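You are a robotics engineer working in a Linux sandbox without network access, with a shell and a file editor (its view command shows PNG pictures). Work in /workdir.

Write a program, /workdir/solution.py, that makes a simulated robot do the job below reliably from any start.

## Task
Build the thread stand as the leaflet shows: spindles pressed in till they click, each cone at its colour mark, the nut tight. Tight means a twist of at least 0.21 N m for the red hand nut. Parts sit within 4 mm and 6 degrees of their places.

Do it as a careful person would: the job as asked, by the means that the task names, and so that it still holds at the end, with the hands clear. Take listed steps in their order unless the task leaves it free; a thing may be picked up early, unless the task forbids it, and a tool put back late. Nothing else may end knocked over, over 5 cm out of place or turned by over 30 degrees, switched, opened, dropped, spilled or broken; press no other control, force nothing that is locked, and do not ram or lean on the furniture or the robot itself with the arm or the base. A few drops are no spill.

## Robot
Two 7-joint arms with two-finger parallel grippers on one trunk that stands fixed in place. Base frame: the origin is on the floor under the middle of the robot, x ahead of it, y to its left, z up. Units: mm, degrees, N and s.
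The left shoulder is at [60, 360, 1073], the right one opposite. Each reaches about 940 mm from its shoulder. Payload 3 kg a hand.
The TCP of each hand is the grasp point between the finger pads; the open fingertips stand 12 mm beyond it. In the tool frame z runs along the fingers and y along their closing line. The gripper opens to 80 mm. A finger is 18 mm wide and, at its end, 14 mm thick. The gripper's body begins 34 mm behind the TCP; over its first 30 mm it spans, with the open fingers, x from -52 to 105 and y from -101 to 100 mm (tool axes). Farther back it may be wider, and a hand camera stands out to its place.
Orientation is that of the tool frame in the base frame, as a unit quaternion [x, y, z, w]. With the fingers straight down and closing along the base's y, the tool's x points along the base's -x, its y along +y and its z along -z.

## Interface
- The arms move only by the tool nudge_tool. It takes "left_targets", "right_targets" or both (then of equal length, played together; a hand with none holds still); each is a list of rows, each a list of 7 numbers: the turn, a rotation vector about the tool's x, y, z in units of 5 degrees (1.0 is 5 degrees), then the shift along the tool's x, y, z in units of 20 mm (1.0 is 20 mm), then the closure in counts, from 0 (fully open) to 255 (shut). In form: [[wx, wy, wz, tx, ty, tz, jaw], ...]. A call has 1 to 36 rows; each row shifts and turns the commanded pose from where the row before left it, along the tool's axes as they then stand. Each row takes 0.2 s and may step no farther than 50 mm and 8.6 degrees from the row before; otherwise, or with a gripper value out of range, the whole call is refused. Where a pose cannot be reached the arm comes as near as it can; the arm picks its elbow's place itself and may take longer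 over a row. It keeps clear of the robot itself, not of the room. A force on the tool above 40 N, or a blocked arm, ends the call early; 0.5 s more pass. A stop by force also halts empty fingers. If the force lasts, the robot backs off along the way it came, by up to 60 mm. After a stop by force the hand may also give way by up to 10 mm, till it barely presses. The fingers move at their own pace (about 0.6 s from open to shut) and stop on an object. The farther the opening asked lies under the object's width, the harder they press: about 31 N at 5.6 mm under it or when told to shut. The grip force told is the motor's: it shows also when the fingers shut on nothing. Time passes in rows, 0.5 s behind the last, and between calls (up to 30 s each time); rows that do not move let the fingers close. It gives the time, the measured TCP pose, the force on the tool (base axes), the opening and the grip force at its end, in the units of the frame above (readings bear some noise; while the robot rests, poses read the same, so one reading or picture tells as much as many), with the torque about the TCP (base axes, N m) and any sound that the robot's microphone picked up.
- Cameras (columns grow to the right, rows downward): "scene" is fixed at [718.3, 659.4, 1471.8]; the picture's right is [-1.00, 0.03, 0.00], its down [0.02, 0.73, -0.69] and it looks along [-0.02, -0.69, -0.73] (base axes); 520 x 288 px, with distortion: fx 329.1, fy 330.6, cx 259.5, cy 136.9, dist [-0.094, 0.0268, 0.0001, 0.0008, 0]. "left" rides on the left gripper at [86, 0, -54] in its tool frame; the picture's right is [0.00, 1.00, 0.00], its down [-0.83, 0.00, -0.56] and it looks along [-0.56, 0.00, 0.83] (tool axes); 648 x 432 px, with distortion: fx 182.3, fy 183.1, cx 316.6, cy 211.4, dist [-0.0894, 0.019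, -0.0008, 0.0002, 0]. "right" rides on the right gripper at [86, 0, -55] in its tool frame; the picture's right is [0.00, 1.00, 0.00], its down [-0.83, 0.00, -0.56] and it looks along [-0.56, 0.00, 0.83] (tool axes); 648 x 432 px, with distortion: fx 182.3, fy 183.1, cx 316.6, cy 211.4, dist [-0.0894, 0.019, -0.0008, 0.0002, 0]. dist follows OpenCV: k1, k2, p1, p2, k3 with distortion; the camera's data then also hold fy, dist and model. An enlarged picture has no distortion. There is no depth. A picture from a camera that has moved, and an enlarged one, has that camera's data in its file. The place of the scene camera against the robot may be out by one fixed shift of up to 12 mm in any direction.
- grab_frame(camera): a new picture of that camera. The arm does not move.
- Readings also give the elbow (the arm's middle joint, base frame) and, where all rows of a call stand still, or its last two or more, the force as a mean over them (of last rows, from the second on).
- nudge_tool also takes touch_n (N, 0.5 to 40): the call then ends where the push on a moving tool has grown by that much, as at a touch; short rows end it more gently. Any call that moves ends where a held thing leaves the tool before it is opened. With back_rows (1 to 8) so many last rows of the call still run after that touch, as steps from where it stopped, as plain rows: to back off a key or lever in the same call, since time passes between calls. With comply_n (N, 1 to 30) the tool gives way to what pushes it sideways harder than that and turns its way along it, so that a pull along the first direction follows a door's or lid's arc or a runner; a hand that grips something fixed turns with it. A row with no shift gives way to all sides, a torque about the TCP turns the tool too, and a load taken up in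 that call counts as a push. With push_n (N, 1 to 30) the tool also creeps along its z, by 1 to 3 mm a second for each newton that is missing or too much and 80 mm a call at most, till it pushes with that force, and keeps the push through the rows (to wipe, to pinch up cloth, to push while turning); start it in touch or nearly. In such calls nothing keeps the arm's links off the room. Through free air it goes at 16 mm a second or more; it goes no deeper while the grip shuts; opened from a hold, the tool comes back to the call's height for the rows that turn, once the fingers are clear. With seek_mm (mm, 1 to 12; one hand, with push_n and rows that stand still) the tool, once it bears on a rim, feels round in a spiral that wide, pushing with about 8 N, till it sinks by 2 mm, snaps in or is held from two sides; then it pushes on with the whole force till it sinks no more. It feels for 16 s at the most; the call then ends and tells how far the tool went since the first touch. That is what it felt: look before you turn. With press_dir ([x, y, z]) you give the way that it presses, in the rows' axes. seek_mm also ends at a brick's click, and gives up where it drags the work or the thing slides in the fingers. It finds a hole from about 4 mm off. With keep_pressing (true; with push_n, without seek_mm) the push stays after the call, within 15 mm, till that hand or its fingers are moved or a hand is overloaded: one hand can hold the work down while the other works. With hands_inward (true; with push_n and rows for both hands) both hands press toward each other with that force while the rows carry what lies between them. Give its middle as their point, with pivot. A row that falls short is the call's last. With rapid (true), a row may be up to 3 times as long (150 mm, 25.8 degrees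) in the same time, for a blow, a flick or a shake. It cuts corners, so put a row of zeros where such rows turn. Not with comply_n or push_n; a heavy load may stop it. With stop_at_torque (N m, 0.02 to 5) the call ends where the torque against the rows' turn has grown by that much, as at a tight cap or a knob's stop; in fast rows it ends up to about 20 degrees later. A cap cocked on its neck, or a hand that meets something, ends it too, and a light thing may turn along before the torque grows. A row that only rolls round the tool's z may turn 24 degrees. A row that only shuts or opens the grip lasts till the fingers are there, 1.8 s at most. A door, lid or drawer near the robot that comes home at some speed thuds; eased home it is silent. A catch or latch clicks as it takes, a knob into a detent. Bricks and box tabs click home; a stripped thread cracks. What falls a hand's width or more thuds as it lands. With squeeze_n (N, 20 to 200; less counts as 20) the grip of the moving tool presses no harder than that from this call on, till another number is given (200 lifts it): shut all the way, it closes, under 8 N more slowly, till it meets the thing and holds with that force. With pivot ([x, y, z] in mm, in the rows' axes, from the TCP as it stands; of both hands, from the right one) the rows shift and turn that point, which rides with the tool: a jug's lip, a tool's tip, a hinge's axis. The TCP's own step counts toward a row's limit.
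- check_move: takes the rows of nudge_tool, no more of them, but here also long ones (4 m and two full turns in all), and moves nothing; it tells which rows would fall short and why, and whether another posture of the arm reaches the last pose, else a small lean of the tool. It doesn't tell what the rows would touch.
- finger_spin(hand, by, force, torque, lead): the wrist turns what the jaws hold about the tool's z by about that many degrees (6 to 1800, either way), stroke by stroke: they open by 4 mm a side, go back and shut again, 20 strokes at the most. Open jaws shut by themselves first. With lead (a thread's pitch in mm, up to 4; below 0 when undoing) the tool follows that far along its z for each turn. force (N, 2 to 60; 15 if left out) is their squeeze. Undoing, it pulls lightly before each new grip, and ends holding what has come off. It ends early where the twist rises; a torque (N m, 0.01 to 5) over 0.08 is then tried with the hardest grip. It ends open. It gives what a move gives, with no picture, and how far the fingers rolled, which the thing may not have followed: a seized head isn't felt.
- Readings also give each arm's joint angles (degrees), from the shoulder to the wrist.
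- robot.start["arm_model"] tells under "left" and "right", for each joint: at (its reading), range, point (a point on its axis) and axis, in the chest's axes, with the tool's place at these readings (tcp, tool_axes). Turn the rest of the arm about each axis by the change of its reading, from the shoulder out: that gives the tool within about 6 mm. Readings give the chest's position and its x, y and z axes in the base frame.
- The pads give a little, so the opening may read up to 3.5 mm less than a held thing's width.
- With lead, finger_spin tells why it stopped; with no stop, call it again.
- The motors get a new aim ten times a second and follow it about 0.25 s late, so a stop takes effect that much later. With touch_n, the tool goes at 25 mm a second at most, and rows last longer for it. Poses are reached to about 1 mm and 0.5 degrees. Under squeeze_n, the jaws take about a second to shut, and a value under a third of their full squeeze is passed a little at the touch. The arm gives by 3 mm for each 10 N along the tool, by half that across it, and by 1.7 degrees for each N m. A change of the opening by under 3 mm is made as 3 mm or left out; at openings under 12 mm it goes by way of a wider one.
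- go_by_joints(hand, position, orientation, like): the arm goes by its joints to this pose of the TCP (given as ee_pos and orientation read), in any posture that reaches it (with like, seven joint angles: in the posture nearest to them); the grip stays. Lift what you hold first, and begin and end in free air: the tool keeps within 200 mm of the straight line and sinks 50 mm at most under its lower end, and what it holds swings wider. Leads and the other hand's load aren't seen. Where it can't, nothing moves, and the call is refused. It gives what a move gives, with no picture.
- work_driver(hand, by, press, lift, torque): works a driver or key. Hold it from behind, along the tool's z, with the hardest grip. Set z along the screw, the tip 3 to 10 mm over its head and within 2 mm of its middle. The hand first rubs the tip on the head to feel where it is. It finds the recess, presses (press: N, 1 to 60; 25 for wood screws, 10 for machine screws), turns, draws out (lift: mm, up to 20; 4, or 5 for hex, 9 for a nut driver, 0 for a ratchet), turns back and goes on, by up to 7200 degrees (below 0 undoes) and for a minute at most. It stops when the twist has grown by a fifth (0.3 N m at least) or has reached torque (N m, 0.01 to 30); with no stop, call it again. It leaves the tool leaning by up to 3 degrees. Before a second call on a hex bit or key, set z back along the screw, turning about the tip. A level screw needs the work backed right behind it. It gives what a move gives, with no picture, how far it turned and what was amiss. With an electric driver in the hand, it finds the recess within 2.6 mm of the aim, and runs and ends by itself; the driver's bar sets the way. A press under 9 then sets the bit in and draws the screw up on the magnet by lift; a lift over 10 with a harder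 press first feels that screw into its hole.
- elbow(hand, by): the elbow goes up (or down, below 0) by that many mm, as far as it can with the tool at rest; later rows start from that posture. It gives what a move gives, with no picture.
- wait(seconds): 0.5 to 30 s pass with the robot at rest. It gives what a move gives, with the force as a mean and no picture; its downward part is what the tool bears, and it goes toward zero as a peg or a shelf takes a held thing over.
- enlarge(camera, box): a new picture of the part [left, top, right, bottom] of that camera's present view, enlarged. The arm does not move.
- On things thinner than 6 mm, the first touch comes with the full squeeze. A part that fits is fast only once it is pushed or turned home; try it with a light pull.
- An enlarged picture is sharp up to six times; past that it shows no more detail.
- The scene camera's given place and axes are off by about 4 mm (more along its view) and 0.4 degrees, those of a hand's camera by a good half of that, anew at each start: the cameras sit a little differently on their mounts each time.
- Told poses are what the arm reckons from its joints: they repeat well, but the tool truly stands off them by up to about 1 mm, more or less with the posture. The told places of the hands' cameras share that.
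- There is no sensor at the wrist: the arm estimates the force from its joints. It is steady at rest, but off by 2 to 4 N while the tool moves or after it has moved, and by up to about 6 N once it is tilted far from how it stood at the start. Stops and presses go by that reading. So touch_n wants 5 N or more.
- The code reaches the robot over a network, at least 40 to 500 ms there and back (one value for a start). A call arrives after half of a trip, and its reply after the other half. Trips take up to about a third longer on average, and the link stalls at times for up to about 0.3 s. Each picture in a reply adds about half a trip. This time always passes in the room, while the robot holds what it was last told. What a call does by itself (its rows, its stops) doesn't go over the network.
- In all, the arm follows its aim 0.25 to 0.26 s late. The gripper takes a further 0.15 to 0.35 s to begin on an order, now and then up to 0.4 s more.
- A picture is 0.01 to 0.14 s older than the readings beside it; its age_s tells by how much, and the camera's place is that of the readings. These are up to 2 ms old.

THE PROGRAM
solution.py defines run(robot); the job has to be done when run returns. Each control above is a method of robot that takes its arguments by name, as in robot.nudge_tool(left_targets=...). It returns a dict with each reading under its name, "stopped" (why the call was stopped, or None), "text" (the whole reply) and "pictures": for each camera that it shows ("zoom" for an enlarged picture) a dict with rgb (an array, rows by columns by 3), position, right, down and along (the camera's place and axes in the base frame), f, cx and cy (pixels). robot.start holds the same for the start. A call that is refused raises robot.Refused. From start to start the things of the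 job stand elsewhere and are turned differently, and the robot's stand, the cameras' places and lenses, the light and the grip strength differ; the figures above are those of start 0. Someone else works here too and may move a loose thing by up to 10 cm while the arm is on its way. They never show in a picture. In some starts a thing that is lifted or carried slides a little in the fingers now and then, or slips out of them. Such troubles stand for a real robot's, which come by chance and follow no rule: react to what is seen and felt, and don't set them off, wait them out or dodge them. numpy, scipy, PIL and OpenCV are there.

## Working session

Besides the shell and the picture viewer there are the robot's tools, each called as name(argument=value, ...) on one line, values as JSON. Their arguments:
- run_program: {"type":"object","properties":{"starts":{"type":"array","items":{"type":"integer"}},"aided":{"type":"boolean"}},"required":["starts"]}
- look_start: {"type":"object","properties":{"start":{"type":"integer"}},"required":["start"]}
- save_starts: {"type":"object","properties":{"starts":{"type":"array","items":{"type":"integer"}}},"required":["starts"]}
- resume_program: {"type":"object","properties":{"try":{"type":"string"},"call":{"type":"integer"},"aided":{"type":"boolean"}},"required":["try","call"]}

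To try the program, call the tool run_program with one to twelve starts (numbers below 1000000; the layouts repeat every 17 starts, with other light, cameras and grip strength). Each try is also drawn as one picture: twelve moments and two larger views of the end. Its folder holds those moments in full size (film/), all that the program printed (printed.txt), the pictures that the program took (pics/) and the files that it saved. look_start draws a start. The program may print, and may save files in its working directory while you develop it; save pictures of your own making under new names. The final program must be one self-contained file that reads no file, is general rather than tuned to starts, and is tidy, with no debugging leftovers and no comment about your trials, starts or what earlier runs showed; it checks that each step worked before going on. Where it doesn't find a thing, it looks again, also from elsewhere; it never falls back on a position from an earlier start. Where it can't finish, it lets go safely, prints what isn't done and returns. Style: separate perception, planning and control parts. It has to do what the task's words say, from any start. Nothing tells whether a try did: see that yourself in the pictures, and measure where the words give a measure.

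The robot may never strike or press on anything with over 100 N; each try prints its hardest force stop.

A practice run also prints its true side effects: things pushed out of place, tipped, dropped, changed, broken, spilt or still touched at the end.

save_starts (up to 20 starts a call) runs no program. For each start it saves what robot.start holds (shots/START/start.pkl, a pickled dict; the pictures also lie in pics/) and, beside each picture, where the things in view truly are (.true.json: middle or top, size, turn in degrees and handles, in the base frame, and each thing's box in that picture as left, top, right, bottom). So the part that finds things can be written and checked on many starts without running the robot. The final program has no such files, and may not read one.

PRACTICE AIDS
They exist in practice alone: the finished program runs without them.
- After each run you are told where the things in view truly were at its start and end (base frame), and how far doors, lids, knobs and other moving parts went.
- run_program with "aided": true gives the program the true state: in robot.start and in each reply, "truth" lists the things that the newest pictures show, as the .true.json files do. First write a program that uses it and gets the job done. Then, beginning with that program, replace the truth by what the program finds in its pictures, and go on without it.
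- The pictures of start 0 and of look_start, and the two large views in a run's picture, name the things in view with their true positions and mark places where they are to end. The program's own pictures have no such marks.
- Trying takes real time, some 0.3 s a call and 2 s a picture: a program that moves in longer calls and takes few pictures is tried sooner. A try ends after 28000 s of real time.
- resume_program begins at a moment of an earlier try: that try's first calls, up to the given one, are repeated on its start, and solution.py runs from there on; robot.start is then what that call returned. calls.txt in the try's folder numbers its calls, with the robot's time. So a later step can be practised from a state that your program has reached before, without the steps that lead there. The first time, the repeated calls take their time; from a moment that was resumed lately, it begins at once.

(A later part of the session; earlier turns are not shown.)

```bash
cd /workdir && cat src/e_job.py
```

```text
@dataclass
class Hold:
    """A part in the fingers, and the pose at which it was taken.

    Its foot is given in the tool frame; it is level at the hand's lean, and turned against its yaw.
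    """
    thing: Thing
    origin: np.ndarray
    foot: np.ndarray
    lean: float
    turn: float = 0.0

    @property
    def in_sight(self):
        return self.lean < 60 and self.thing.kind in HANDLING

    def pose(self, place, yaw):
        pose = np.r_[place, yaw, self.lean]
        return shifted(pose, -attitude(pose).apply(self.foot))

    def cargo(self):
        """Points over the part's two ends, also where it would be after a slide, in the tool frame."""
        kind = self.thing.kind
        points = turned(underside(kind), self.turn)
        points = np.vstack([points + height * UP for height in (-sag(kind), 0, HEIGHT[kind])])
        return self.foot + attitude((0, 0, 0, 0, self.lean)).inv().apply(points)


PARK = (700.0, 480.0, 1050.0, 20.0, 20.0)
LOOKOUTS = ((690.0, 230.0, 1010.0, 0.0, 25.0), (800.0, 330.0, 1020.0, 0.0, 35.0),
            (640.0, 50.0, 1020.0, -10.0, 15.0), (660.0, 400.0, 1020.0, 10.0, 10.0))
PROBES = (((0, 0), (0, 0)), ((0, 0), (1.3, 0), (-1.3, 0), (0, 1.3), (0, -1.3)),
          ((0, 0), (2.6, 0), (-2.6, 0), (1.3, 1.3), (-1.3, -1.3), (1.3, -1.3), (-1.3, 1.3)))
TRIES, REPEATS = 16, 3


class Builder:
    """Does the steps of the leaflet, checking each and trying again where one fails."""

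    def __init__(self, robot):
        self.robot, self.scene, self.underway = robot, Scene(), False
        self.arms = {side: Arm(robot, side) for side in ("left", "right")}
        self.linkages = {side: arm.linkage for side, arm in self.arms.items()}

    # -------------------------------------------------------------- getting about
    def travel(self, arm, pose, extra=()):
        cargo = arm.hold and arm.hold.cargo()
        route = plan_route(self.scene, arm.linkage, arm.pose, pose, arm.gap, cargo, extra)
        arm.move(*route, pace=25.0 if arm.hold else 40.0, turn_pace=6.0 if arm.hold else 7.5)

    def park(self, arm):
        if np.abs(arm.wanted - arm.own(PARK)).max() > 1:
            self.travel(arm, arm.own(PARK))

    def use(self, side):
        """The arm of this side with its elbow up, once the other is out of its way."""
        arm = self.arms[side]
        self.park(self.arms["right" if side == "left" else "left"])
        if abs(arm.joints[2]) > 70 and not arm.hold:
            arm.follow(np.r_[arm.pose[:2], 1100.0, arm.pose[3:]])
            arm.take_posture(shifted(arm.own(LOOKOUTS[0]), 90 * UP))
        return arm

    def nearer_arm(self, place):
        return self.use("left" if place[1] > 0 else "right")

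    # -------------------------------------------------------------- looking
    def survey(self, arm, area=WORK_AREA):
        view = arm.wide()
        self.scene.notice(find_parts(view, area, self.scene.fitted), view, area)
        return view

    def look_from(self, arm, pose, area=WORK_AREA):
        pose[2] = safe_height(self.scene, arm.linkage, pose[None], 80.0)
        self.travel(arm, pose)
        arm.grip(80.0)
        return self.survey(arm, area)

    def look_at(self, arm, place, height, reach=150.0):
        return self.look_from(arm, plan_look(arm.linkage, place, height), around(place, reach))

    def look_around(self):
        """Yields views of the table from one place after another."""
        for lookout, side in itertools.product(LOOKOUTS, self.arms):
            arm = self.use(side)
            yield self.look_from(arm, arm.own(lookout))

    def get_ready(self):
        """Turns the hands, calibrates their cameras and finds the base and the parts."""
        for arm in self.arms.values():
            arm.move(arm.own((640.0, 260.0, 1030.0, 90.0, 0.0)), arm.own(LOOKOUTS[0]), rest=2)
        for arm in self.arms.values():
            arm.camera.calibrate_on_fingers(80.0)
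            arm.camera.wood = table_tone(arm.wide())
        views = [self.survey(arm) for arm in self.arms.values()]
        self.scene.leaflet = next(filter(None, map(find_leaflet, views)), None)
        self.locate_base(views)
        self.locate_rack()
        for side in self.arms:
            self.calibrate(self.use(side))

    def locate_base(self, views):
        found = next(filter(None, map(find_base, itertools.chain(views, self.look_around()))), None)
        if not found:
            raise Lost("the base is nowhere to be seen")
        self.scene.move_base(*found)

    def locate_rack(self):
        scene = self.scene
        for _ in itertools.chain([None], self.look_around()):
            if scene.parts("spindle"):
                middle = np.median([spindle.place for spindle in scene.parts("spindle")], axis=0)
                view = self.look_at(self.nearer_arm(middle), middle, 1030.0)
                found = find_rack(view, scene.parts("spindle"))
                if found:
                    return scene.set_rack(*found)
        raise Lost("the rack of spindles is nowhere to be seen")

    def calibrate(self, arm):
        """Sights the mast's socket from two heights, which gives the camera's tilt and the base's place."""
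        socket, sightings = self.scene.goal("mast", 0.0).guide, []
        for height in (TABLE + 260.0, TABLE + 90.0):
            self.travel(arm, overhead(socket.place, height, arm.linkage.azimuth(socket.place), 35.0))
            sightings.append((arm.sight(socket), arm.pose[2]))
        (far, top), (near, bottom) = sightings
        if far and near:
            arm.camera.calibrate_on_parallax(arm.rotation, top - bottom, far.place - near.place)
            self.scene.base.place = self.scene.base.place + near.place - socket.place

    def sight_placed(self, arm, part):
        """Looks whether a part stands where it should, with the camera straight over it."""
        if part.kind == "holder":
            return arm.sight(Thing("seated holder", part.place), least=0.55)
        return arm.sight(part, sinks=(0, -7) if part.kind == "nut" else ())

    def examine_standing(self, guess):
        """Looks closely at what may be a stray rod, and notes it if it is one."""
        scene, arm = self.scene, self.nearer_arm(guess.place)
        pose = plan_look(arm.linkage, guess.place, guess.place[2] + HEIGHT[guess.kind] + 40)
        pose[2] = safe_height(scene, arm.linkage, pose[None], arm.gap, extra=[guess])
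        self.travel(arm, pose, [guess])
        thing = arm.sight(guess, 14.0, (12, -12), turn=12.0, least=0.5)
        if thing and not any(apart(thing.place, other.place) < 9 for other in scene.loose + scene.fitted):
            scene.loose.append(thing)

    def examine_fallen(self, guess):
        """Looks closely at what may be a fallen part, and notes it if it is one."""
        scene, arm = self.scene, self.nearer_arm(guess.place)
        view = self.look_at(arm, guess.place, TABLE + 135.0 + 0.3 * HEIGHT[guess.part])
        guess = spot_fallen(view, guess.part, guess.colour, around(guess.place, 130), scene.things())
        thing = guess and arm.sight_fallen(scene.bed(guess))
        if thing:
            scene.fallen.append(scene.bed(thing))
        return thing

    def search(self, kind, colour, first_views):
        """Looks over the table anew, and goes on while a part is missing, upright or on its side."""
        scene, mistaken = self.scene, []
        for number, view in enumerate(itertools.chain(first_views, self.look_around())):
            area = around(view.origin, 330)
            if scene.lacks(kind, colour) and kind in ROD_TOPS:
                guess = spot_standing(view, kind, area, scene.things() + mistaken, scene.footing)
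                if guess:
                    self.examine_standing(guess)
                    mistaken.append(guess)
            if scene.lacks(kind, colour) and kind in TAPERS:
                guess = spot_fallen(view, kind, colour, area, scene.things() + mistaken)
                if guess and not self.examine_fallen(guess):
                    mistaken.append(guess)
            if number and not scene.lacks(kind, colour):
                return

    # -------------------------------------------------------------- taking
    def pick(self, arm, transfer):
        thing, grip, yaw = transfer.thing, transfer.grip, transfer.pick[3]
        scene, handling = self.scene, HANDLING[thing.kind]
        arm.grip(handling.opening)
        hover = transfer.pick.copy()
        hover[2] = thing.place[2] + HEIGHT[thing.kind] + FINGERTIP_DROP + 14
        hover[2] = safe_height(scene, arm.linkage, hover[None], arm.opening, without=thing)
        self.travel(arm, hover)
        self.survey(arm, around(thing.place, 170))
        seen = thing in scene.loose and (arm.sight(thing) or arm.sight(thing, sinks=(0, -12, -24)))
        if not seen:
            scene.loose = [other for other in scene.loose if other is not thing]
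            raise Trouble(f"the {thing.name} is no longer where it was")
        if handling.faces:
            yaw += wrap(seen.yaw - yaw, 90)
        thing.place, thing.yaw = seen.place, seen.yaw
        pose = grip.pose(thing.place, yaw)
        if not has_room(scene, arm.linkage, pose, thing):
            raise Trouble(f"there is no longer room for the hand at the {thing.name}")
        self.take(arm, thing, pose)
        scene.loose.remove(thing)

    def descend(self, arm, pose, feel=0.0):
        """Goes down round a thing to a pose, or up to feel mm farther, till just off the table."""
        start = arm.wanted[2]
        arm.settle(np.r_[pose[:2], start, pose[3:]])
        arm.lower(pose[2] - feel, touch=8.0, pace=5.0)
        if arm.pose[2] > pose[2] + (4.5 if feel else 2.5):
            arm.rise(start - arm.pose[2])
            raise Trouble("the hand met something on its way down")
        if feel:
            arm.rise(0.8)

    def close(self, arm, hold, least, most):
        """Shuts the fingers on a part whose width lies between least and most."""
        opening = arm.opening
        arm.grip(0.0)
        if not least < arm.gap < most:
            arm.grip(opening)
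            arm.rise(30.0)
            raise Trouble(f"the fingers did not close on the {hold.thing.name}")
        arm.hold, arm.clicked = hold, False

    def take(self, arm, thing, pose):
        """Grips an upright part. A rod that leans in the rack still has its foot in the hole."""
        self.descend(arm, pose)
        hole, width = self.scene.hole_of(thing), HANDLING[thing.kind].width
        foot = hole.place if hole and apart(hole.place, thing.place) > 5 else thing.place
        slant = np.degrees((thing.place - foot) @ heading(pose[3]) / HEIGHT[thing.kind])
        hold = Hold(thing, pose, arm.in_tool(foot) * (1, 0, 1), arm.pose[4] + slant, thing.yaw - pose[3])
        self.close(arm, hold, width - 4.5, width + 4.5)

    def take_fallen(self, arm, transfer):
        thing, pose, part = transfer.thing, transfer.pick, transfer.goal.thing
        arm.grip(transfer.opening)
        hover = pose.copy()
        hover[2] = safe_height(self.scene, arm.linkage, pose[None], arm.opening, doubt=0.0)
        self.travel(arm, hover)
        self.scene.fallen.remove(thing)
        radius, taper = TAPERS[thing.part]
        self.descend(arm, pose, 6.0 if radius < 10 else 0.0)
        if part.kind == thing.kind:
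            middle = transfer.grip.place(pose)
            hold = Hold(part, pose, arm.in_tool(middle) * (1, 0, 1), arm.pose[4], part.yaw - transfer.release[3])
        else:
            foot = thing.point(-HEIGHT[thing.part] / 2, 0.0, radius)
            hold = Hold(part, pose, arm.in_tool(foot) * (1, 0, 1), arm.pose[4] + 90 + taper)
        self.close(arm, hold, 1.1 * radius, arm.opening - 7)

    # -------------------------------------------------------------- putting
    def check_hold(self, arm, to_foot):
        """Measures anew where the part sits in the fingers."""
        hold = arm.hold
        kind, upright = hold.thing.kind, attitude((0, 0, 0, 0, hold.lean))
        expected = Thing(kind, upright.apply(hold.foot), hold.turn)
        sinks = (0, 12, 24, 36) if HEIGHT[kind] > 50 else (3,)
        foot = (arm.sight_held(expected, hold.lean, 8.0, sinks) or expected).place
        if (to_foot or apart(foot, expected.place) > 3) and f"{kind} foot" in OUTLINES:
            end = arm.sight_held(Thing(f"{kind} foot", foot), hold.lean, 6.0)
            if end:
                hold.lean -= np.degrees((end.place[0] - foot[0]) / HEIGHT[kind])
                foot = end.place
        hold.foot = upright.inv().apply(foot)

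    def aim(self, arm, transfer, closely):
        """Brings the part beside its goal, and measures both the goal and the hold from there."""
        goal, hold, yaw = transfer.goal, arm.hold, transfer.release[3]
        kind, place = goal.thing.kind, goal.thing.place
        aside = (-28, 28 * np.sign(heading(yaw)[1])) if kind == "bar" else (-SHAPES[kind][0][4] - 22, 0)
        aside = turned((*aside, 0), yaw) * bool(goal.guide and hold.in_sight)
        pose = hold.pose(np.r_[place[:2], goal.mouth + 12 + sag(kind)] + aside, yaw)
        pose[2] = safe_height(self.scene, arm.linkage, pose[None], arm.gap, hold.cargo(), 0.0)
        self.travel(arm, pose)
        if hold.in_sight:
            self.check_hold(arm, closely or kind == "mast")
            seen = arm.sight(goal.guide, 9.0) if goal.guide else goal.thing
            if not seen:
                raise Trouble(f"the place for the {kind} is not where it was")
            place[:2] = seen.place[:2]

    def put(self, arm, transfer):
        """Carries the held part to its goal and lowers it, feeling round where it does not go in."""
        goal, hold, yaw = transfer.goal, arm.hold, transfer.release[3]
        part = goal.thing
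        lowest = transfer.release[2] - transfer.grip.above
        enough = lowest + 25 if not goal.guide else goal.mouth - 2.5 if part.kind == "nut" else lowest + 3

        def pose(height, offset=(0.0, 0.0)):
            return hold.pose(np.r_[part.place[:2] + turned((*offset, 0), yaw)[:2], height], yaw)

        arm.rise(45.0 if hold.thing.place[2] > TABLE + 1 else 10.0, pace=6.0)
        for round_, offsets in enumerate(PROBES):
            self.aim(arm, transfer, round_ > 0)
            arm.move(pose(max(goal.mouth + 12, arm.locate(hold.foot)[2])), rest=0)
            for offset in offsets:
                arm.settle(pose(max(goal.mouth, lowest) + (5 if goal.guide else 20), offset), hold.foot)
                arm.lower(pose(lowest - 3 * (lowest < part.place[2] + 0.5))[2])
                if arm.locate(hold.foot)[2] < enough:
                    return
                arm.rise(goal.mouth + 5 - arm.locate(hold.foot)[2])
        raise Trouble(f"the {part.kind} does not go in")

    def let_go(self, arm, part, clear=TABLE):
        """Opens the fingers, rises over the height clear, and brings the camera over the part."""
        arm.hold = None
        arm.grip(HANDLING[part.part].opening + 10 * (part.kind != part.part))
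        height = max(clear, part.place[2] + HEIGHT[part.kind], arm.pose[2] - 20) + FINGERTIP_DROP + 14
        usual = 15 < arm.wanted[4] < 60
        stops = np.array([arm.wanted, overhead(part.place, height, *arm.wanted[3:]) if usual else arm.wanted])
        stops[:, 2] = height
        stops[:, 2] = safe_height(self.scene, arm.linkage, stops, arm.opening, extra=[part])
        arm.move(*stops, pace=14.0)
        if not usual:
            self.travel(arm, plan_look(arm.linkage, part.place, stops[0, 2] + 20), [part])

    def press_home(self, arm):
        """Pushes the held spindle down, a little harder each time. Returns whether it clicked."""
        start, pose = arm.pose, arm.wanted
        while not arm.clicked and arm.force[2] < 32 and pose[2] > start[2] - 40:
            pose = shifted(pose, np.r_[0.6 * (start - arm.pose)[:2], -3.0])
            arm.follow(pose, pace=1.5)
        arm.follow(np.r_[start[:2], arm.pose[2], arm.wanted[3:]], pace=4.0)
        return arm.clicked

    def tighten(self, arm):
        """Turns the held nut down stroke by stroke, till the pads slip on it with twist to spare.

        The twist of slipping pads swings with the nut's twelve flats, so the strokes end at three angles.
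        """
        hold, axis = arm.hold, self.scene.goal("nut", 0.0).thing.place
        yaws = arm.pose[3] + np.arange(-100, 101, 5.0)
        first, last = stroke_range(arm.linkage, np.array([hold.pose(axis + 8 * UP, yaw) for yaw in yaws]))
        height, turns, twists = arm.locate(hold.foot)[2] - axis[2], 0.0, []
        arm.hold = None
        while turns < 9.5:
            end = yaws[first] + 10 * (len(twists) % 3)
            stroke = np.linspace(arm.wanted[3], end, int(abs(arm.wanted[3] - end) / 8) + 2)
            place = axis + (height - 2.5 * (turns < 1.4)) * UP
            arm.play(np.array([hold.pose(place, yaw) for yaw in stroke]), rest=1)
            loaded, turns = arm.twist, turns + (stroke[0] - arm.pose[3]) / 360
            arm.grip(HANDLING["nut"].opening)
            twists.append(loaded - arm.twist)
            if len(twists) > 80 or turns > 4.5 and sorted(twists[-6:])[-2] > 1.3 * TIGHT:
                break
            height = 3.5 if turns < 1.4 else 1.0
            arm.move(hold.pose(axis + height * UP, yaws[last]), turn_pace=8.4, rest=0)
            arm.grip(0.0)
        print(np.round(twists, 2).tolist())
        return max(twists[-9:]) >= TIGHT

    def straighten(self, arm, grip, nut):
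        """Turns mast and bar back within the play of the socket, which tightening has taken up."""
        axis, bar = self.scene.goal("nut", 0.0).thing.place, self.scene.goal("bar", 0.0).thing
        for _ in range(3):
            bar.place[:2] = nut.place[:2]
            seen = arm.sight(bar, 4.0, behind=[nut], turn=9.0)
            skew = wrap(seen.yaw - bar.yaw, 180) if seen else 0.0
            if abs(skew) < 1.5 and apart(nut.place, axis) < 2.5:
                return
            nut.place[2] = axis[2]
            pose = grip.pose(nut.place, arm.linkage.azimuth(axis))
            self.take(arm, nut, pose)
            hold, arm.hold, nut.place = arm.hold, None, axis.copy()
            arm.follow(hold.pose(axis, pose[3] - np.clip(skew, -5, 5)), pace=1.0, turn_pace=1.0, rest=3)
            self.let_go(arm, nut)
            nut = self.sight_placed(arm, nut) or nut

    def finish(self, arm, transfer, final):
        """Makes the part fast where that is called for, lets it go and checks that it is in its place."""
        part, fast = transfer.goal.thing, True
        if final and part.kind == "spindle":
            fast, part.place[2] = self.press_home(arm), TABLE + SPINDLE_HOME
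        if final and part.kind == "nut":
            fast = self.tighten(arm)
        self.let_go(arm, part, transfer.goal.mouth)
        seen = self.sight_placed(arm, part)
        if not seen:
            raise Trouble(f"the {part.name} is not where it was put")
        if not fast or seen.place[2] > part.place[2] + 4:
            raise Trouble(f"the {part.name} is not fast yet")
        if final and part.kind == "nut":
            self.straighten(arm, transfer.grip, seen)
        (self.scene.fitted if final else self.scene.loose).append(part)

    # -------------------------------------------------------------- the steps
    def rescue(self, thing):
        """Stands a fallen part up, or lays it where that can be done. Returns whether a hand could."""
        scene = self.scene
        scene.fallen.remove(thing)
        thing = self.examine_fallen(thing)
        if not thing:
            raise Trouble("the fallen part is no longer where it was")
        transfer = plan_righting(scene, self.linkages, thing) or plan_fetch(scene, self.linkages, thing)
        if not transfer:
            return False
        arm, part = self.use(transfer.grip.side), transfer.goal.thing
        part.colour = thing.colour
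        self.take_fallen(arm, transfer)
        self.put(arm, transfer)
        if part.kind == thing.kind:
            self.let_go(arm, part)
            scene.fallen.append(part)
        else:
            self.finish(arm, transfer, False)
        return True

    def attempt(self, goal):
        """Moves one part, to its goal or on the way there."""
        scene, kind, colour = self.scene, goal.thing.kind, goal.thing.colour
        if any(self.rescue(thing) for thing in scene.parts(f"fallen {kind}", colour)):
            return
        things = scene.parts(kind, colour)
        there = [thing for thing in things if apart(thing.place, goal.thing.place) < 10]
        strays = [thing for thing in things if kind in ROD_TOPS and not scene.hole_of(thing)]
        transfer = (plan_next(scene, self.linkages, there or strays, goal)
                    or plan_next(scene, self.linkages, things, goal))
        if not transfer:
            raise Trouble(f"no {goal.thing.name} is to be had")
        arm = self.use(transfer.grip.side)
        transfer.goal.thing.colour = colour
        self.pick(arm, transfer)
        self.underway = transfer.goal is goal
        if not (there and self.underway):
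            self.put(arm, transfer)
        self.finish(arm, transfer, self.underway)

    def put_back(self, arm):
        hold = arm.hold
        pose = hold.origin.copy()
        pose[2] = safe_height(self.scene, arm.linkage, pose[None], arm.gap, hold.cargo(), 0.0)
        self.travel(arm, pose)
        arm.lower(hold.origin[2] - 2)
        self.let_go(arm, hold.thing)
        if hold.in_sight:
            self.scene.loose.append(hold.thing)

    def free_hand(self, arm):
        """Takes back what the hand still holds, and opens it."""
        if arm.hold and arm.gap > 4:
            self.put_back(arm)
        arm.hold = None
        arm.grip(min(max(arm.opening, arm.gap + 14), 80.0))

    def recover(self, goal):
        """Frees the hands after a mishap, and finds out where the part and the base are now."""
        scene, part, views = self.scene, goal.thing, []
        for arm in [arm for arm in self.arms.values() if arm.hold or arm.opening == 0]:
            self.free_hand(arm)
            views.append(self.look_at(arm, arm.pose[:3], max(arm.pose[2], 1010.0), 300.0))
        if self.underway:
            arm = self.nearer_arm(part.place)
            views.append(self.look_at(arm, scene.base.place, 1030.0))
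            self.locate_base(views[-1:])
            top = max(goal.mouth, part.place[2] + HEIGHT[part.kind], TABLE + 150)
            self.travel(arm, plan_look(arm.linkage, part.place, top + 35))
            if self.sight_placed(arm, part):
                (scene.loose if part.kind in ("spindle", "nut") else scene.fitted).append(part)
            self.underway = False
        self.search(part.kind, part.colour, views)

    def fit(self, kind, station=0.0, colour=""):
        """Fits one part. It gives up once the same trouble keeps coming back."""
        scene, count, troubles, troubled = self.scene, len(self.scene.fitted), [], False
        for _ in range(TRIES):
            try:
                if troubled:
                    self.recover(scene.goal(kind, station, colour))
                troubled = False
                if len(scene.fitted) == count:
                    self.attempt(scene.goal(kind, station, colour))
            except (Trouble, self.robot.Refused) as trouble:
                troubled, troubles = True, [*troubles, str(trouble)]
                if troubles.count(str(trouble)) > REPEATS:
                    raise Lost(trouble) from None
                print(f"Trying again: {trouble}.")
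            if len(scene.fitted) > count and not troubled:
                self.underway = False
                return
        raise Lost(f"the {scene.goal(kind, station, colour).thing.name} could not be fitted")

    def steps(self):
        """The kind, station and colour of each part, in the leaflet's order."""
        cones = sorted(self.scene.marks.items(), key=lambda mark: mark[1])
        return [*((kind, station) for kind in ("spindle", "plate", "holder") for station in STATIONS),
                *(("cone", station, colour) for colour, station in cones),
                ("mast",), ("bar",), ("nut",)]

    def withdraw(self):
        """Sets down whatever is still held, and takes the hands clear of the work."""
        for arm in sorted(self.arms.values(), key=lambda arm: arm.opening):
            try:
                if arm.hold or arm.opening == 0:
                    self.free_hand(arm)
                self.park(arm)
            except (Trouble, self.robot.Refused) as trouble:
                print(f"The {arm.side} hand could not be taken clear: {trouble}.")


def run(robot):
    builder = Builder(robot)
    try:
        builder.get_ready()
        for step in builder.steps():
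            builder.fit(*step)
    except Exception as reason:
        print(f"Giving up: {reason}.")
    builder.withdraw()
    missing = builder.scene.still_to_fit()
    print(f"Not fitted: {', '.join(missing)}." if missing else "The thread stand is built.")
```

```bash
cd /workdir && ls runs | tail -8; cat tmp/x.py; for s in 0 4 6; do echo "=== $s"; grep -E "^(====|!!|NOTE|RECOVER|PICK)|survey|see " runs/029_start$s/log.txt | sed -E 's/np.float64\(([-0-9]+)[.0-9]*\)/\1/g' | cut -c1-200 | awk '/==== \(.holder/{exit} {print}' | head -60; done
```

```text
028_start5
028_start8
029_start0
029_start11
029_start13
029_start4
029_start6
029_start9
SAB.update(plate=3,holder=3,cone=3,p=0.6)
=== 0
  survey 2 s0 p1 h4 c3 m0 b1 n1
  survey 3 s5 p4 h4 c3 m0 b1 n1
  survey 4 s5 p4 h4 c3 m0 b1 n1
  see 5 socket [811.6  16.1 740. ] d [-0.1 -1.9  0. ] yaw 0.2 q 0.68 [([803.0, 13.0], [740.0, 784.0], -90.0, 0)]
  see 6 socket [811.6  16.1 740. ] d [-0.5 -2.2  0. ] yaw 0.2 q 0.66 [([803.0, 13.0], [740.0, 784.0], -90.0, 0)]
  see 7 socket [811.1  13.9 740. ] d [-0.8 -0.4  0. ] yaw 0.2 q 0.65 [([803.0, 13.0], [740.0, 784.0], -90.0, 0)]
  see 8 socket [811.1  13.9 740. ] d [-0.3 -0.5  0. ] yaw 0.2 q 0.63 [([803.0, 13.0], [740.0, 784.0], -90.0, 0)]
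==== ('spindle', 124.0)
PICK spindle [ 814.6 -414.3  745. ] Grip(side='right', lean=40, behind=0, above=76) [ 814.6 -414.3  821.    -5.    40. ] -> [810.2 137.3 839.   35.2  40. ]
  survey 9 s4 p4 h4 c3 m1 b1 n1
  see 10 spindle [ 814.6 -414.3  745. ] d [-0.3 -1.   0. ] yaw 0.0 q 0.73 []
  see 11 spindle [  0.3  -0.  -75.6] d [ 0.1 -0.1  0. ] yaw 5.0 q 0.78 []
  see 12 boss [810.2 137.3 740. ] d [0.3 0.2 0. ] yaw 0.2 q 0.64 [([803.0, 13.0], [740.0, 784.0], -90.0, 0)]
  see 13 spindle [810.5 137.5 756. ] d [ 1.1 -0.4  0. ] yaw 0.2 q 0.75 []
==== ('spindle', 52.0)
PICK spindle [ 820.6 -369.3  745. ] Grip(side='right', lean=35, behind=0, above=76) [ 820.6 -369.3  821.     0.    35. ] -> [810.5  65.3 839.   30.2  35. ]
  survey 14 s3 p4 h4 c3 m1 b1 n1
  see 15 spindle [ 820.6 -369.3  745. ] d [ 0.1 -1.3  0. ] yaw 0.0 q 0.73 []
  see 16 spindle [  0.3  -0.  -76.4] d [-0.1  0.   0. ] yaw 0.0 q 0.77 []
  see 17 boss [810.5  65.3 740. ] d [ 0.2 -0.3  0. ] yaw 0.2 q 0.68 [([803.0, 13.0], [740.0, 784.0], -90.0, 0)]
  see 18 spindle [810.8  65.  756. ] d [0.8 0.6 0. ] yaw 0.2 q 0.74 []
==== ('spindle', -52.0)
PICK spindle [ 826.9 -325.9  745. ] Grip(side='right', lean=25, behind=0, above=76) [ 826.9 -325.9  821.     5.    25. ] -> [811.  -38.7 839.   25.2  25. ]
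  survey 19 s2 p4 h4 c3 m1 b1 n1
  see 20 spindle [ 827.1 -325.6  745. ] d [-0.5 -0.5  0. ] yaw 0.0 q 0.75 []
  see 21 spindle [  0.1  -0.  -76.2] d [-0.1  0.1  0. ] yaw -5.0 q 0.68 []
  see 22 boss [811.  -38.7 740. ] d [-0.1  0.3  0. ] yaw 0.2 q 0.68 [([803.0, 13.0], [740.0, 784.0], -90.0, 0)]
  see 23 spindle [810.9 -38.4 756. ] d [1.7 0.8 0. ] yaw 0.2 q 0.75 []
==== ('spindle', -124.0)
PICK spindle [ 833.3 -281.1  745. ] Grip(side='right', lean=35, behind=0, above=76) [ 833.3 -281.1  821.    10.    35. ] -> [ 811.3 -110.7  839.    20.2   35. ]
  survey 24 s1 p4 h4 c3 m1 b1 n1
  see 25 spindle [ 833.3 -281.   745. ] d [-0.5 -0.6  0. ] yaw 0.0 q 0.73 [([833.0, -281.0], [745.0, 845.0], -98.0, 0)]
  see 26 spindle [ -0.2  -0.  -73.9] d [0.4 0.1 0. ] yaw -10.0 q 0.74 []
  see 27 boss [ 811.3 -110.7  740. ] d [ 0.  -0.3  0. ] yaw 0.2 q 0.67 [([803.0, 13.0], [740.0, 784.0], -90.0, 0)]
  see 28 spindle [ 811.3 -111.   756. ] d [0.2 0.6 0. ] yaw 0.2 q 0.74 [([811.0, -111.0], [756.0, 856.0], -87.0, 0)]
==== ('plate', 124.0)
PICK plate [ 627. -218.  740.] Grip(side='left', lean=20, behind=1, above=16.5) [ 626.3 -217.3  756.5  -45.    20. ] -> [809.2 137.6 824.  -14.8  20. ]
  survey 29 s0 p4 h4 c3 m1 b1 n1
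  see 30 plate [ 626.4 -218.4  740. ] d [-0.2 -0.1  0. ] yaw 0.0 q 0.77 [([626.0, -218.0], [740.0, 750.0], -85.0, 0)]
NOTE sabotage [ 642.5 -171.7  886.7  -41.3   20.3] 0.0
!! Trying again: dropped.
  survey 31 s0 p3 h4 c4 m1 b1 n1
  survey 32 s0 p3 h4 c4 m1 b1 n1
  see 33 plate [810.2 137.3 772. ] d None  q 0.17 []
  survey 34 s0 p4 h4 c4 m1 b1 n1
RECOVER []
PICK plate [ 628.  -213.1  740. ] Grip(side='left', lean=20, behind=1, above=16.5) [ 627.3 -212.4  756.5  -45.    20. ] -> [809.2 137.6 824.  -14.8  20. ]
  survey 35 s0 p4 h4 c4 m1 b1 n1
  see 36 plate [ 627.7 -217.9  740. ] d [-0.2  0.1  0. ] yaw 0.0 q 0.78 [([627.0, -218.0], [740.0, 750.0], -85.0, 0)]
  see 37 plate [  1.5  -0.  -16.8] d [-0.5 -0.   0. ] yaw 45.0 q 0.74 []
  see 38 spindle [810.2 137.3 756. ] d [0.9 0.1 0. ] yaw 0.2 q 0.78 []
  see 39 plate [811.2 137.4 772. ] d [-0.  0.  0.] yaw 0.2 q 0.76 [([811.0, 137.0], [772.0, 782.0], -55.0, 0)]
==== ('plate', 52.0)
PICK plate [ 732.  -222.5  740. ] Grip(side='right', lean=40, behind=4, above=16.5) [ 728.7 -220.2  756.5  -35.    40. ] -> [806.5  65.3 802.5   0.2  40. ]
  survey 40 s0 p3 h4 c4 m1 b1 n1
  see 41 plate [ 732.2 -222.5  740. ] d [-0.6 -0.1  0. ] yaw 0.0 q 0.81 [([732.0, -222.0], [740.0, 750.0], -82.0, 0)]
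NOTE sabotage [751.8  17.5 887.1  -5.6  40.2] 0.0
!! Trying again: dropped.
  survey 42 s0 p3 h4 c4 m1 b1 n1
  survey 43 s0 p3 h4 c4 m1 b1 n1
=== 4
  survey 2 s0 p1 h4 c4 m0 b1 n1
  survey 3 s4 p4 h4 c4 m0 b1 n1
  survey 4 s4 p4 h4 c4 m0 b1 n1
  see 5 socket [826.5  11.6 740. ] d [-1.8 -1.4  0. ] yaw -10.5 q 0.68 [([816.0, 12.0], [740.0, 784.0], -101.0, 0)]
  see 6 socket [826.5  11.6 740. ] d [-2.2 -0.5  0. ] yaw -10.5 q 0.65 [([816.0, 12.0], [740.0, 784.0], -101.0, 0)]
  see 7 socket [824.3  11.1 740. ] d [ 0.4 -1.9  0. ] yaw -10.5 q 0.64 [([816.0, 12.0], [740.0, 784.0], -101.0, 0)]
  see 8 socket [824.3  11.1 740. ] d [ 0. -1.  0.] yaw -10.5 q 0.61 [([816.0, 12.0], [740.0, 784.0], -101.0, 0)]
==== ('spindle', 124.0)
PICK spindle [ 861.1 -381.5  745. ] Grip(side='right', lean=40, behind=0, above=88) [ 861.1 -381.5  833.   -40.    40. ] -> [833.8  61.3 851.   29.5  40. ]
  survey 9 s4 p4 h4 c4 m1 b1 n1
  see 10 spindle [ 861.1 -381.5  745. ] d [ 0.3 -0.4  0. ] yaw 0.0 q 0.77 []
  see 11 spindle [ -0.3  -0.  -87.2] d [-0.2  0.1  0. ] yaw 40.0 q 0.80 []
  see 12 boss [833.8  61.3 740. ] d [0.  0.6 0. ] yaw -10.5 q 0.69 [([816.0, 12.0], [740.0, 784.0], -101.0, 0)]
  see 13 spindle [833.8  61.9 763. ] d [ 0.2 -0.3  0. ] yaw -10.5 q 0.78 []
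PICK spindle [833.8  61.9 763. ] Grip(side='left', lean=35, behind=0, above=76) [833.8  61.9 839.  -20.5  35. ] -> [846.9 132.1 839.  -15.5  35. ]
  survey 14 s4 p4 h4 c4 m1 b1 n1
  see 15 spindle [833.8  61.9 763. ] d [0.5 0.7 0. ] yaw -10.5 q 0.76 []
  see 16 spindle [ -0.7  -0.  -76. ] d [0.2 0.  0. ] yaw 10.0 q 0.76 []
  see 17 boss [846.9 132.1 740. ] d [0.4 1.  0. ] yaw -10.5 q 0.64 [([816.0, 12.0], [740.0, 784.0], -101.0, 0)]
  see 18 spindle [847.3 133.1 756. ] d [ 1.  -0.4  0. ] yaw -10.5 q 0.74 []
==== ('spindle', 52.0)
PICK spindle [ 849.9 -339.   745. ] Grip(side='right', lean=50, behind=0, above=76) [ 849.9 -339.   821.    15.    50. ] -> [833.8  61.3 839.   29.5  50. ]
  survey 19 s3 p4 h4 c4 m1 b1 n1
  see 20 spindle [ 849.3 -337.9  745. ] d [-0.8 -0.5  0. ] yaw 0.0 q 0.75 []
  see 21 spindle [ -0.1  -0.  -75.9] d [-0.1 -0.2  0. ] yaw -15.0 q 0.79 []
  see 22 boss [833.8  61.3 740. ] d [-0.2  0.4  0. ] yaw -10.5 q 0.68 [([816.0, 12.0], [740.0, 784.0], -101.0, 0)]
  see 23 spindle [833.6  61.7 756. ] d [ 0.7 -0.6  0. ] yaw -10.5 q 0.76 []
==== ('spindle', -52.0)
PICK spindle [ 837.1 -295.7  745. ] Grip(side='right', lean=50, behind=0, above=76) [ 837.1 -295.7  821.    20.    50. ] -> [814.8 -41.  839.   24.5  50. ]
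  survey 24 s2 p4 h4 c4 m1 b1 n1
  see 25 spindle [ 836.2 -294.8  745. ] d [-0.1 -0.4  0. ] yaw 0.0 q 0.78 []
  see 26 spindle [  0.3  -0.  -75.9] d [-0.1 -0.1  0. ] yaw -20.0 q 0.79 []
  see 27 boss [814.8 -41.  740. ] d [-0.6  0.3  0. ] yaw -10.5 q 0.67 [([816.0, 12.0], [740.0, 784.0], -101.0, 0)]
  see 28 spindle [814.2 -40.7 756. ] d [0.8 0.1 0. ] yaw -10.5 q 0.76 []
==== ('spindle', -124.0)
PICK spindle [ 824.1 -251.6  745. ] Grip(side='right', lean=50, behind=0, above=76) [ 824.1 -251.6  821.    25.    50. ] -> [ 801.7 -111.8  839.   -15.5   50. ]
  survey 29 s1 p4 h4 c4 m1 b1 n1
  see 30 spindle [ 823.9 -251.1  745. ] d [-0.2 -1.   0. ] yaw 0.0 q 0.71 [([824.0, -252.0], [745.0, 845.0], -74.0, 0)]
  see 31 spindle [  0.2  -0.  -77.3] d [-0.2 -0.2  0. ] yaw -25.0 q 0.80 []
  see 32 boss [ 801.7 -111.8  740. ] d [-0.6  0.5  0. ] yaw -10.5 q 0.66 [([816.0, 12.0], [740.0, 784.0], -101.0, 0)]
  see 33 spindle [ 801.1 -111.3  756. ] d [-0.  -0.6  0. ] yaw -10.5 q 0.80 [([801.0, -111.0], [756.0, 856.0], -114.0, 0)]
==== ('plate', 124.0)
PICK plate [ 649.2 -214.5  740. ] Grip(side='left', lean=40, behind=4, above=16.5) [ 646.4 -211.6  756.5  -45.    40. ] -> [843.  133.2 788.5 -15.5  40. ]
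  survey 34 s0 p4 h4 c4 m1 b1 n1
  see 35 plate [ 648.1 -213.6  740. ] d [-0.9 -0.2  0. ] yaw 0.0 q 0.81 [([647.0, -214.0], [740.0, 750.0], -83.0, 0)]
NOTE sabotage [710.1 -54.7 887.  -31.9  40.2] 0.0
!! Trying again: dropped.
  survey 36 s0 p4 h4 c4 m1 b1 n1
  survey 37 s0 p4 h4 c4 m1 b1 n1
  see 38 plate [846.9 132.1 772. ] d None  q 0.17 []
RECOVER []
PICK plate [ 693.1 -104.7  740. ] Grip(side='left', lean=20, behind=1, above=16.5) [ 692.3 -104.1  756.5  -35.    20. ] -> [845.9 132.4 821.9 -15.5  20. ]
  survey 39 s0 p4 h4 c4 m1 b1 n1
  see 40 plate [ 692.5 -105.2  740. ] d [-0.3 -0.2  0. ] yaw 0.0 q 0.78 [([692.0, -105.0], [740.0, 750.0], -75.0, 0)]
NOTE sabotage [797.5 145.8 888.1 -15.5  20.2] 0.0
!! Trying again: dropped.
  survey 41 s0 p4 h4 c4 m1 b1 n1
  survey 42 s0 p4 h4 c4 m1 b1 n1
  see 43 plate [846.9 132.1 772. ] d None  q 0.17 []
RECOVER []
=== 6
  survey 2 s0 p1 h3 c4 m0 b1 n1
  survey 3 s4 p4 h4 c4 m0 b1 n1
  survey 4 s4 p4 h4 c4 m0 b1 n1
  see 5 socket [810.7  20.9 740. ] d [-1.5 -1.8  0. ] yaw -2.8 q 0.66 [([800.0, 20.0], [740.0, 784.0], -93.0, 0)]
  see 6 socket [810.7  20.9 740. ] d [-2.8 -1.6  0. ] yaw -2.8 q 0.62 [([800.0, 20.0], [740.0, 784.0], -93.0, 0)]
  see 7 socket [808.   19.2 740. ] d [0.5 0.3 0. ] yaw -2.8 q 0.67 [([800.0, 20.0], [740.0, 784.0], -93.0, 0)]
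  see 8 socket [808.   19.2 740. ] d [0.  0.2 0. ] yaw -2.8 q 0.58 [([800.0, 20.0], [740.0, 784.0], -93.0, 0)]
==== ('spindle', 124.0)
PICK spindle [ 860.  -413.3  745. ] Grip(side='right', lean=50, behind=0, above=88) [ 860.  -413.3  833.    -5.    50. ] -> [813.9 143.3 851.   32.2  50. ]
  survey 9 s4 p4 h4 c4 m1 b1 n1
  see 10 spindle [ 860.  -413.3  745. ] d [-1.4 -0.9  0. ] yaw 0.0 q 0.71 []
  see 11 spindle [  0.8  -0.  -88. ] d [-0.4 -0.2  0. ] yaw 5.0 q 0.81 []
  see 12 boss [813.9 143.3 740. ] d [-0.3  0.   0. ] yaw -2.8 q 0.65 [([800.0, 20.0], [740.0, 784.0], -93.0, 0)]
  see 13 spindle [813.6 143.3 756. ] d [-0.4 -0.5  0. ] yaw -2.8 q 0.77 []
==== ('spindle', 52.0)
PICK spindle [ 859.  -368.7  745. ] Grip(side='right', lean=35, behind=0, above=88) [ 859.  -368.7  833.   -55.    35. ] -> [810.5  71.4 851.   32.2  35. ]
  survey 14 s3 p4 h4 c4 m1 b1 n1
  see 15 spindle [ 859.  -368.7  745. ] d [-1.3 -0.8  0. ] yaw 0.0 q 0.74 []
  see 16 spindle [  0.3  -0.  -87.9] d [-0.1  0.   0. ] yaw 55.0 q 0.75 []
  see 17 boss [810.5  71.4 740. ] d [-0.5  0.   0. ] yaw -2.8 q 0.67 [([800.0, 20.0], [740.0, 784.0], -93.0, 0)]
  see 18 spindle [810.   71.4 756. ] d [0.9 0.6 0. ] yaw -2.8 q 0.74 []
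==== ('spindle', -52.0)
PICK spindle [ 857.1 -325.1  745. ] Grip(side='right', lean=40, behind=0, above=76) [ 857.1 -325.1  821.     5.    40. ] -> [805.5 -32.5 839.   22.2  40. ]
  survey 19 s2 p4 h4 c4 m1 b1 n1
  see 20 spindle [ 857.8 -323.7  745. ] d [-0.9 -0.4  0. ] yaw 0.0 q 0.73 []
  see 21 spindle [  1.2  -0.  -76. ] d [-0.5 -0.2  0. ] yaw -5.0 q 0.77 []
  see 22 boss [805.5 -32.5 740. ] d [-0.1  0.   0. ] yaw -2.8 q 0.66 [([800.0, 20.0], [740.0, 784.0], -93.0, 0)]
  see 23 spindle [805.4 -32.5 756. ] d [0.2 0.1 0. ] yaw -2.8 q 0.75 []
==== ('spindle', -124.0)
PICK spindle [ 855.7 -278.6  745. ] Grip(side='right', lean=50, behind=0, above=76) [ 855.7 -278.6  821.    10.    50. ] -> [ 802.1 -104.4  839.   -17.8   50. ]
  survey 24 s1 p4 h4 c4 m1 b1 n1
  see 25 spindle [ 855.7 -278.6  745. ] d [-0.3 -0.8  0. ] yaw 0.0 q 0.71 [([855.0, -279.0], [745.0, 845.0], -89.0, 0)]
  see 26 spindle [ -0.3  -0.  -75.2] d [-0.2 -0.2  0. ] yaw -10.0 q 0.80 []
  see 27 boss [ 802.1 -104.4  740. ] d [0.2 0.3 0. ] yaw -2.8 q 0.62 [([800.0, 20.0], [740.0, 784.0], -93.0, 0)]
  see 28 spindle [ 802.2 -104.1  756. ] d [-0.4 -0.8  0. ] yaw -2.8 q 0.75 [([802.0, -105.0], [756.0, 856.0], -116.0, 0)]
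==== ('plate', 124.0)
PICK plate [ 610.8 -183.7  740. ] Grip(side='left', lean=40, behind=1, above=16.5) [ 610.1 -183.1  756.5  -40.    40. ] -> [813.  143.3 791.9  -2.8  40. ]
  survey 29 s0 p4 h4 c4 m1 b1 n1
  see 30 plate [ 607.2 -184.3  740. ] d [-0.7 -0.4  0. ] yaw 0.0 q 0.79 [([607.0, -184.0], [740.0, 750.0], -79.0, 0)]
NOTE sabotage [679.1 -30.1 886.8 -22.7  40.1] 0.0
!! Trying again: dropped.
  survey 31 s0 p3 h4 c4 m1 b1 n1
  survey 32 s0 p3 h4 c4 m1 b1 n1
  see 33 plate [813.9 143.3 772. ] d None  q 0.17 []
  survey 34 s0 p3 h4 c4 m1 b1 n1
  survey 35 s0 p3 h4 c4 m1 b1 n1
  survey 36 s0 p3 h4 c4 m1 b1 n1
  survey 37 s0 p3 h4 c4 m1 b1 n1
  survey 38 s0 p3 h4 c4 m1 b1 n1
  survey 39 s0 p4 h4 c4 m1 b1 n1
RECOVER []
PICK plate [ 598.9 -293.8  740. ] Grip(side='left', lean=40, behind=4, above=16.5) [ 596.3 -290.7  756.5  -50.    40. ] -> [810.  143.5 791.9  -2.8  40. ]
  survey 40 s0 p4 h4 c4 m1 b1 n1
  see 41 plate [ 598. -296.  740.] d [-0.4 -0.2  0. ] yaw 0.0 q 0.79 [([598.0, -296.0], [740.0, 750.0], -81.0, 0)]
  see 42 plate [  4.9  -0.  -16.1] d [0. 0. 0.] yaw 50.0 q 0.80 []
  see 43 spindle [813.9 143.3 756. ] d [-0.4 -0.1  0. ] yaw -2.8 q 0.64 []
  see 44 plate [813.6 143.1 772. ] d [-0.1 -0.2  0. ] yaw -2.8 q 0.71 [([813.0, 143.0], [772.0, 782.0], -34.0, 0)]
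==== ('plate', 52.0)
PICK plate [ 764.3 -330.3  740. ] Grip(side='right', lean=40, behind=1, above=16.5) [ 763.5 -329.7  756.5  -40.    40. ] -> [809.6  70.8 829.5  32.2  40. ]
  survey 45 s0 p3 h4 c4 m1 b1 n1
```

```bash
cd /workdir; cat tmp/v1.py dev/vw.py
```

```text
import sys; a=sys.argv[1:]; sys.argv=['x']
exec(open('/workdir/dev/vw.py').read())
ims=[]
for x in a:
    r,i=x.split(':'); v=mk(load(r)[int(i)])
    if v.dist is not None: v.rgb=v.rgb[40:340,100:550]
    ims.append(draw(v,label=x))
sheet(ims,3 if len(a)>4 else 2,int(os.environ.get('W',480)))
import glob,pickle,time,sys,os
exec(''.join(open(f'/workdir/src/{n}.py').read() for n in ('a_head','b_see')))
np.set_printoptions(precision=2,suppress=True,linewidth=220)
def load(run):
    f=open((glob.glob(f'/workdir/runs/{run}/views.pkl') or glob.glob(f'/workdir/runs/{run}_*/views.pkl'))[0],'rb'); E=[]
    try:
        while True:
            e=pickle.load(f); E+=e if type(e) is list else [e]
    except EOFError: return E
def mk(e):
    p=dict(e['pic']); p['rgb']=cv2.imdecode(p['rgb'],1); v=View(p,e['origin'],e['axes'],e['wood']); v.rgb=p['rgb']; v.e=e
    if 'thing' in e: v.thing=Thing(**{k:x for k,x in e['thing'].items() if k in Thing.__dataclass_fields__})
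    return v
def draw(v,outline=None,place=None,yaw=0,label=''):
    im=v.rgb[:,:,::-1].copy()
    if outline is not None:
        for u,w in v.project(turned(outline[:,:3],yaw)+place): cv2.circle(im,(int(u*8),int(w*8)),8,(0,0,255),-1,cv2.LINE_AA,3)
    cv2.putText(im,label,(3,16),0,0.6,(0,255,255),1); return im
def sheet(ims,cols,W=432):
    ims=[cv2.resize(i,(W,W*2//3),interpolation=cv2.INTER_AREA) for i in ims]
    while len(ims)%cols: ims.append(0*ims[0])
    cv2.imwrite('/workdir/tmp/m.png',np.vstack([np.hstack(ims[i:i+cols]) for i in range(0,len(ims),cols)]))
if __name__=='__main__' and len(sys.argv)>3:
    E=load(sys.argv[1]); ims=[]
    for i in sys.argv[3:]:
        v=mk(E[int(i)])
        if os.environ.get('O') and hasattr(v,'thing'):
            t=v.thing; p,y,q=fit_outline(v,OUTLINES[t.kind],t.place,t.yaw,6,3 if t.kind in('bar','mast') else 0); ims.append(draw(v,OUTLINES[t.kind],p,y,'%s q%.2f'%(i,q)))
        else: ims.append(draw(v,label=i))
    sheet(ims,int(sys.argv[2]),int(os.environ.get('W',432)))
```

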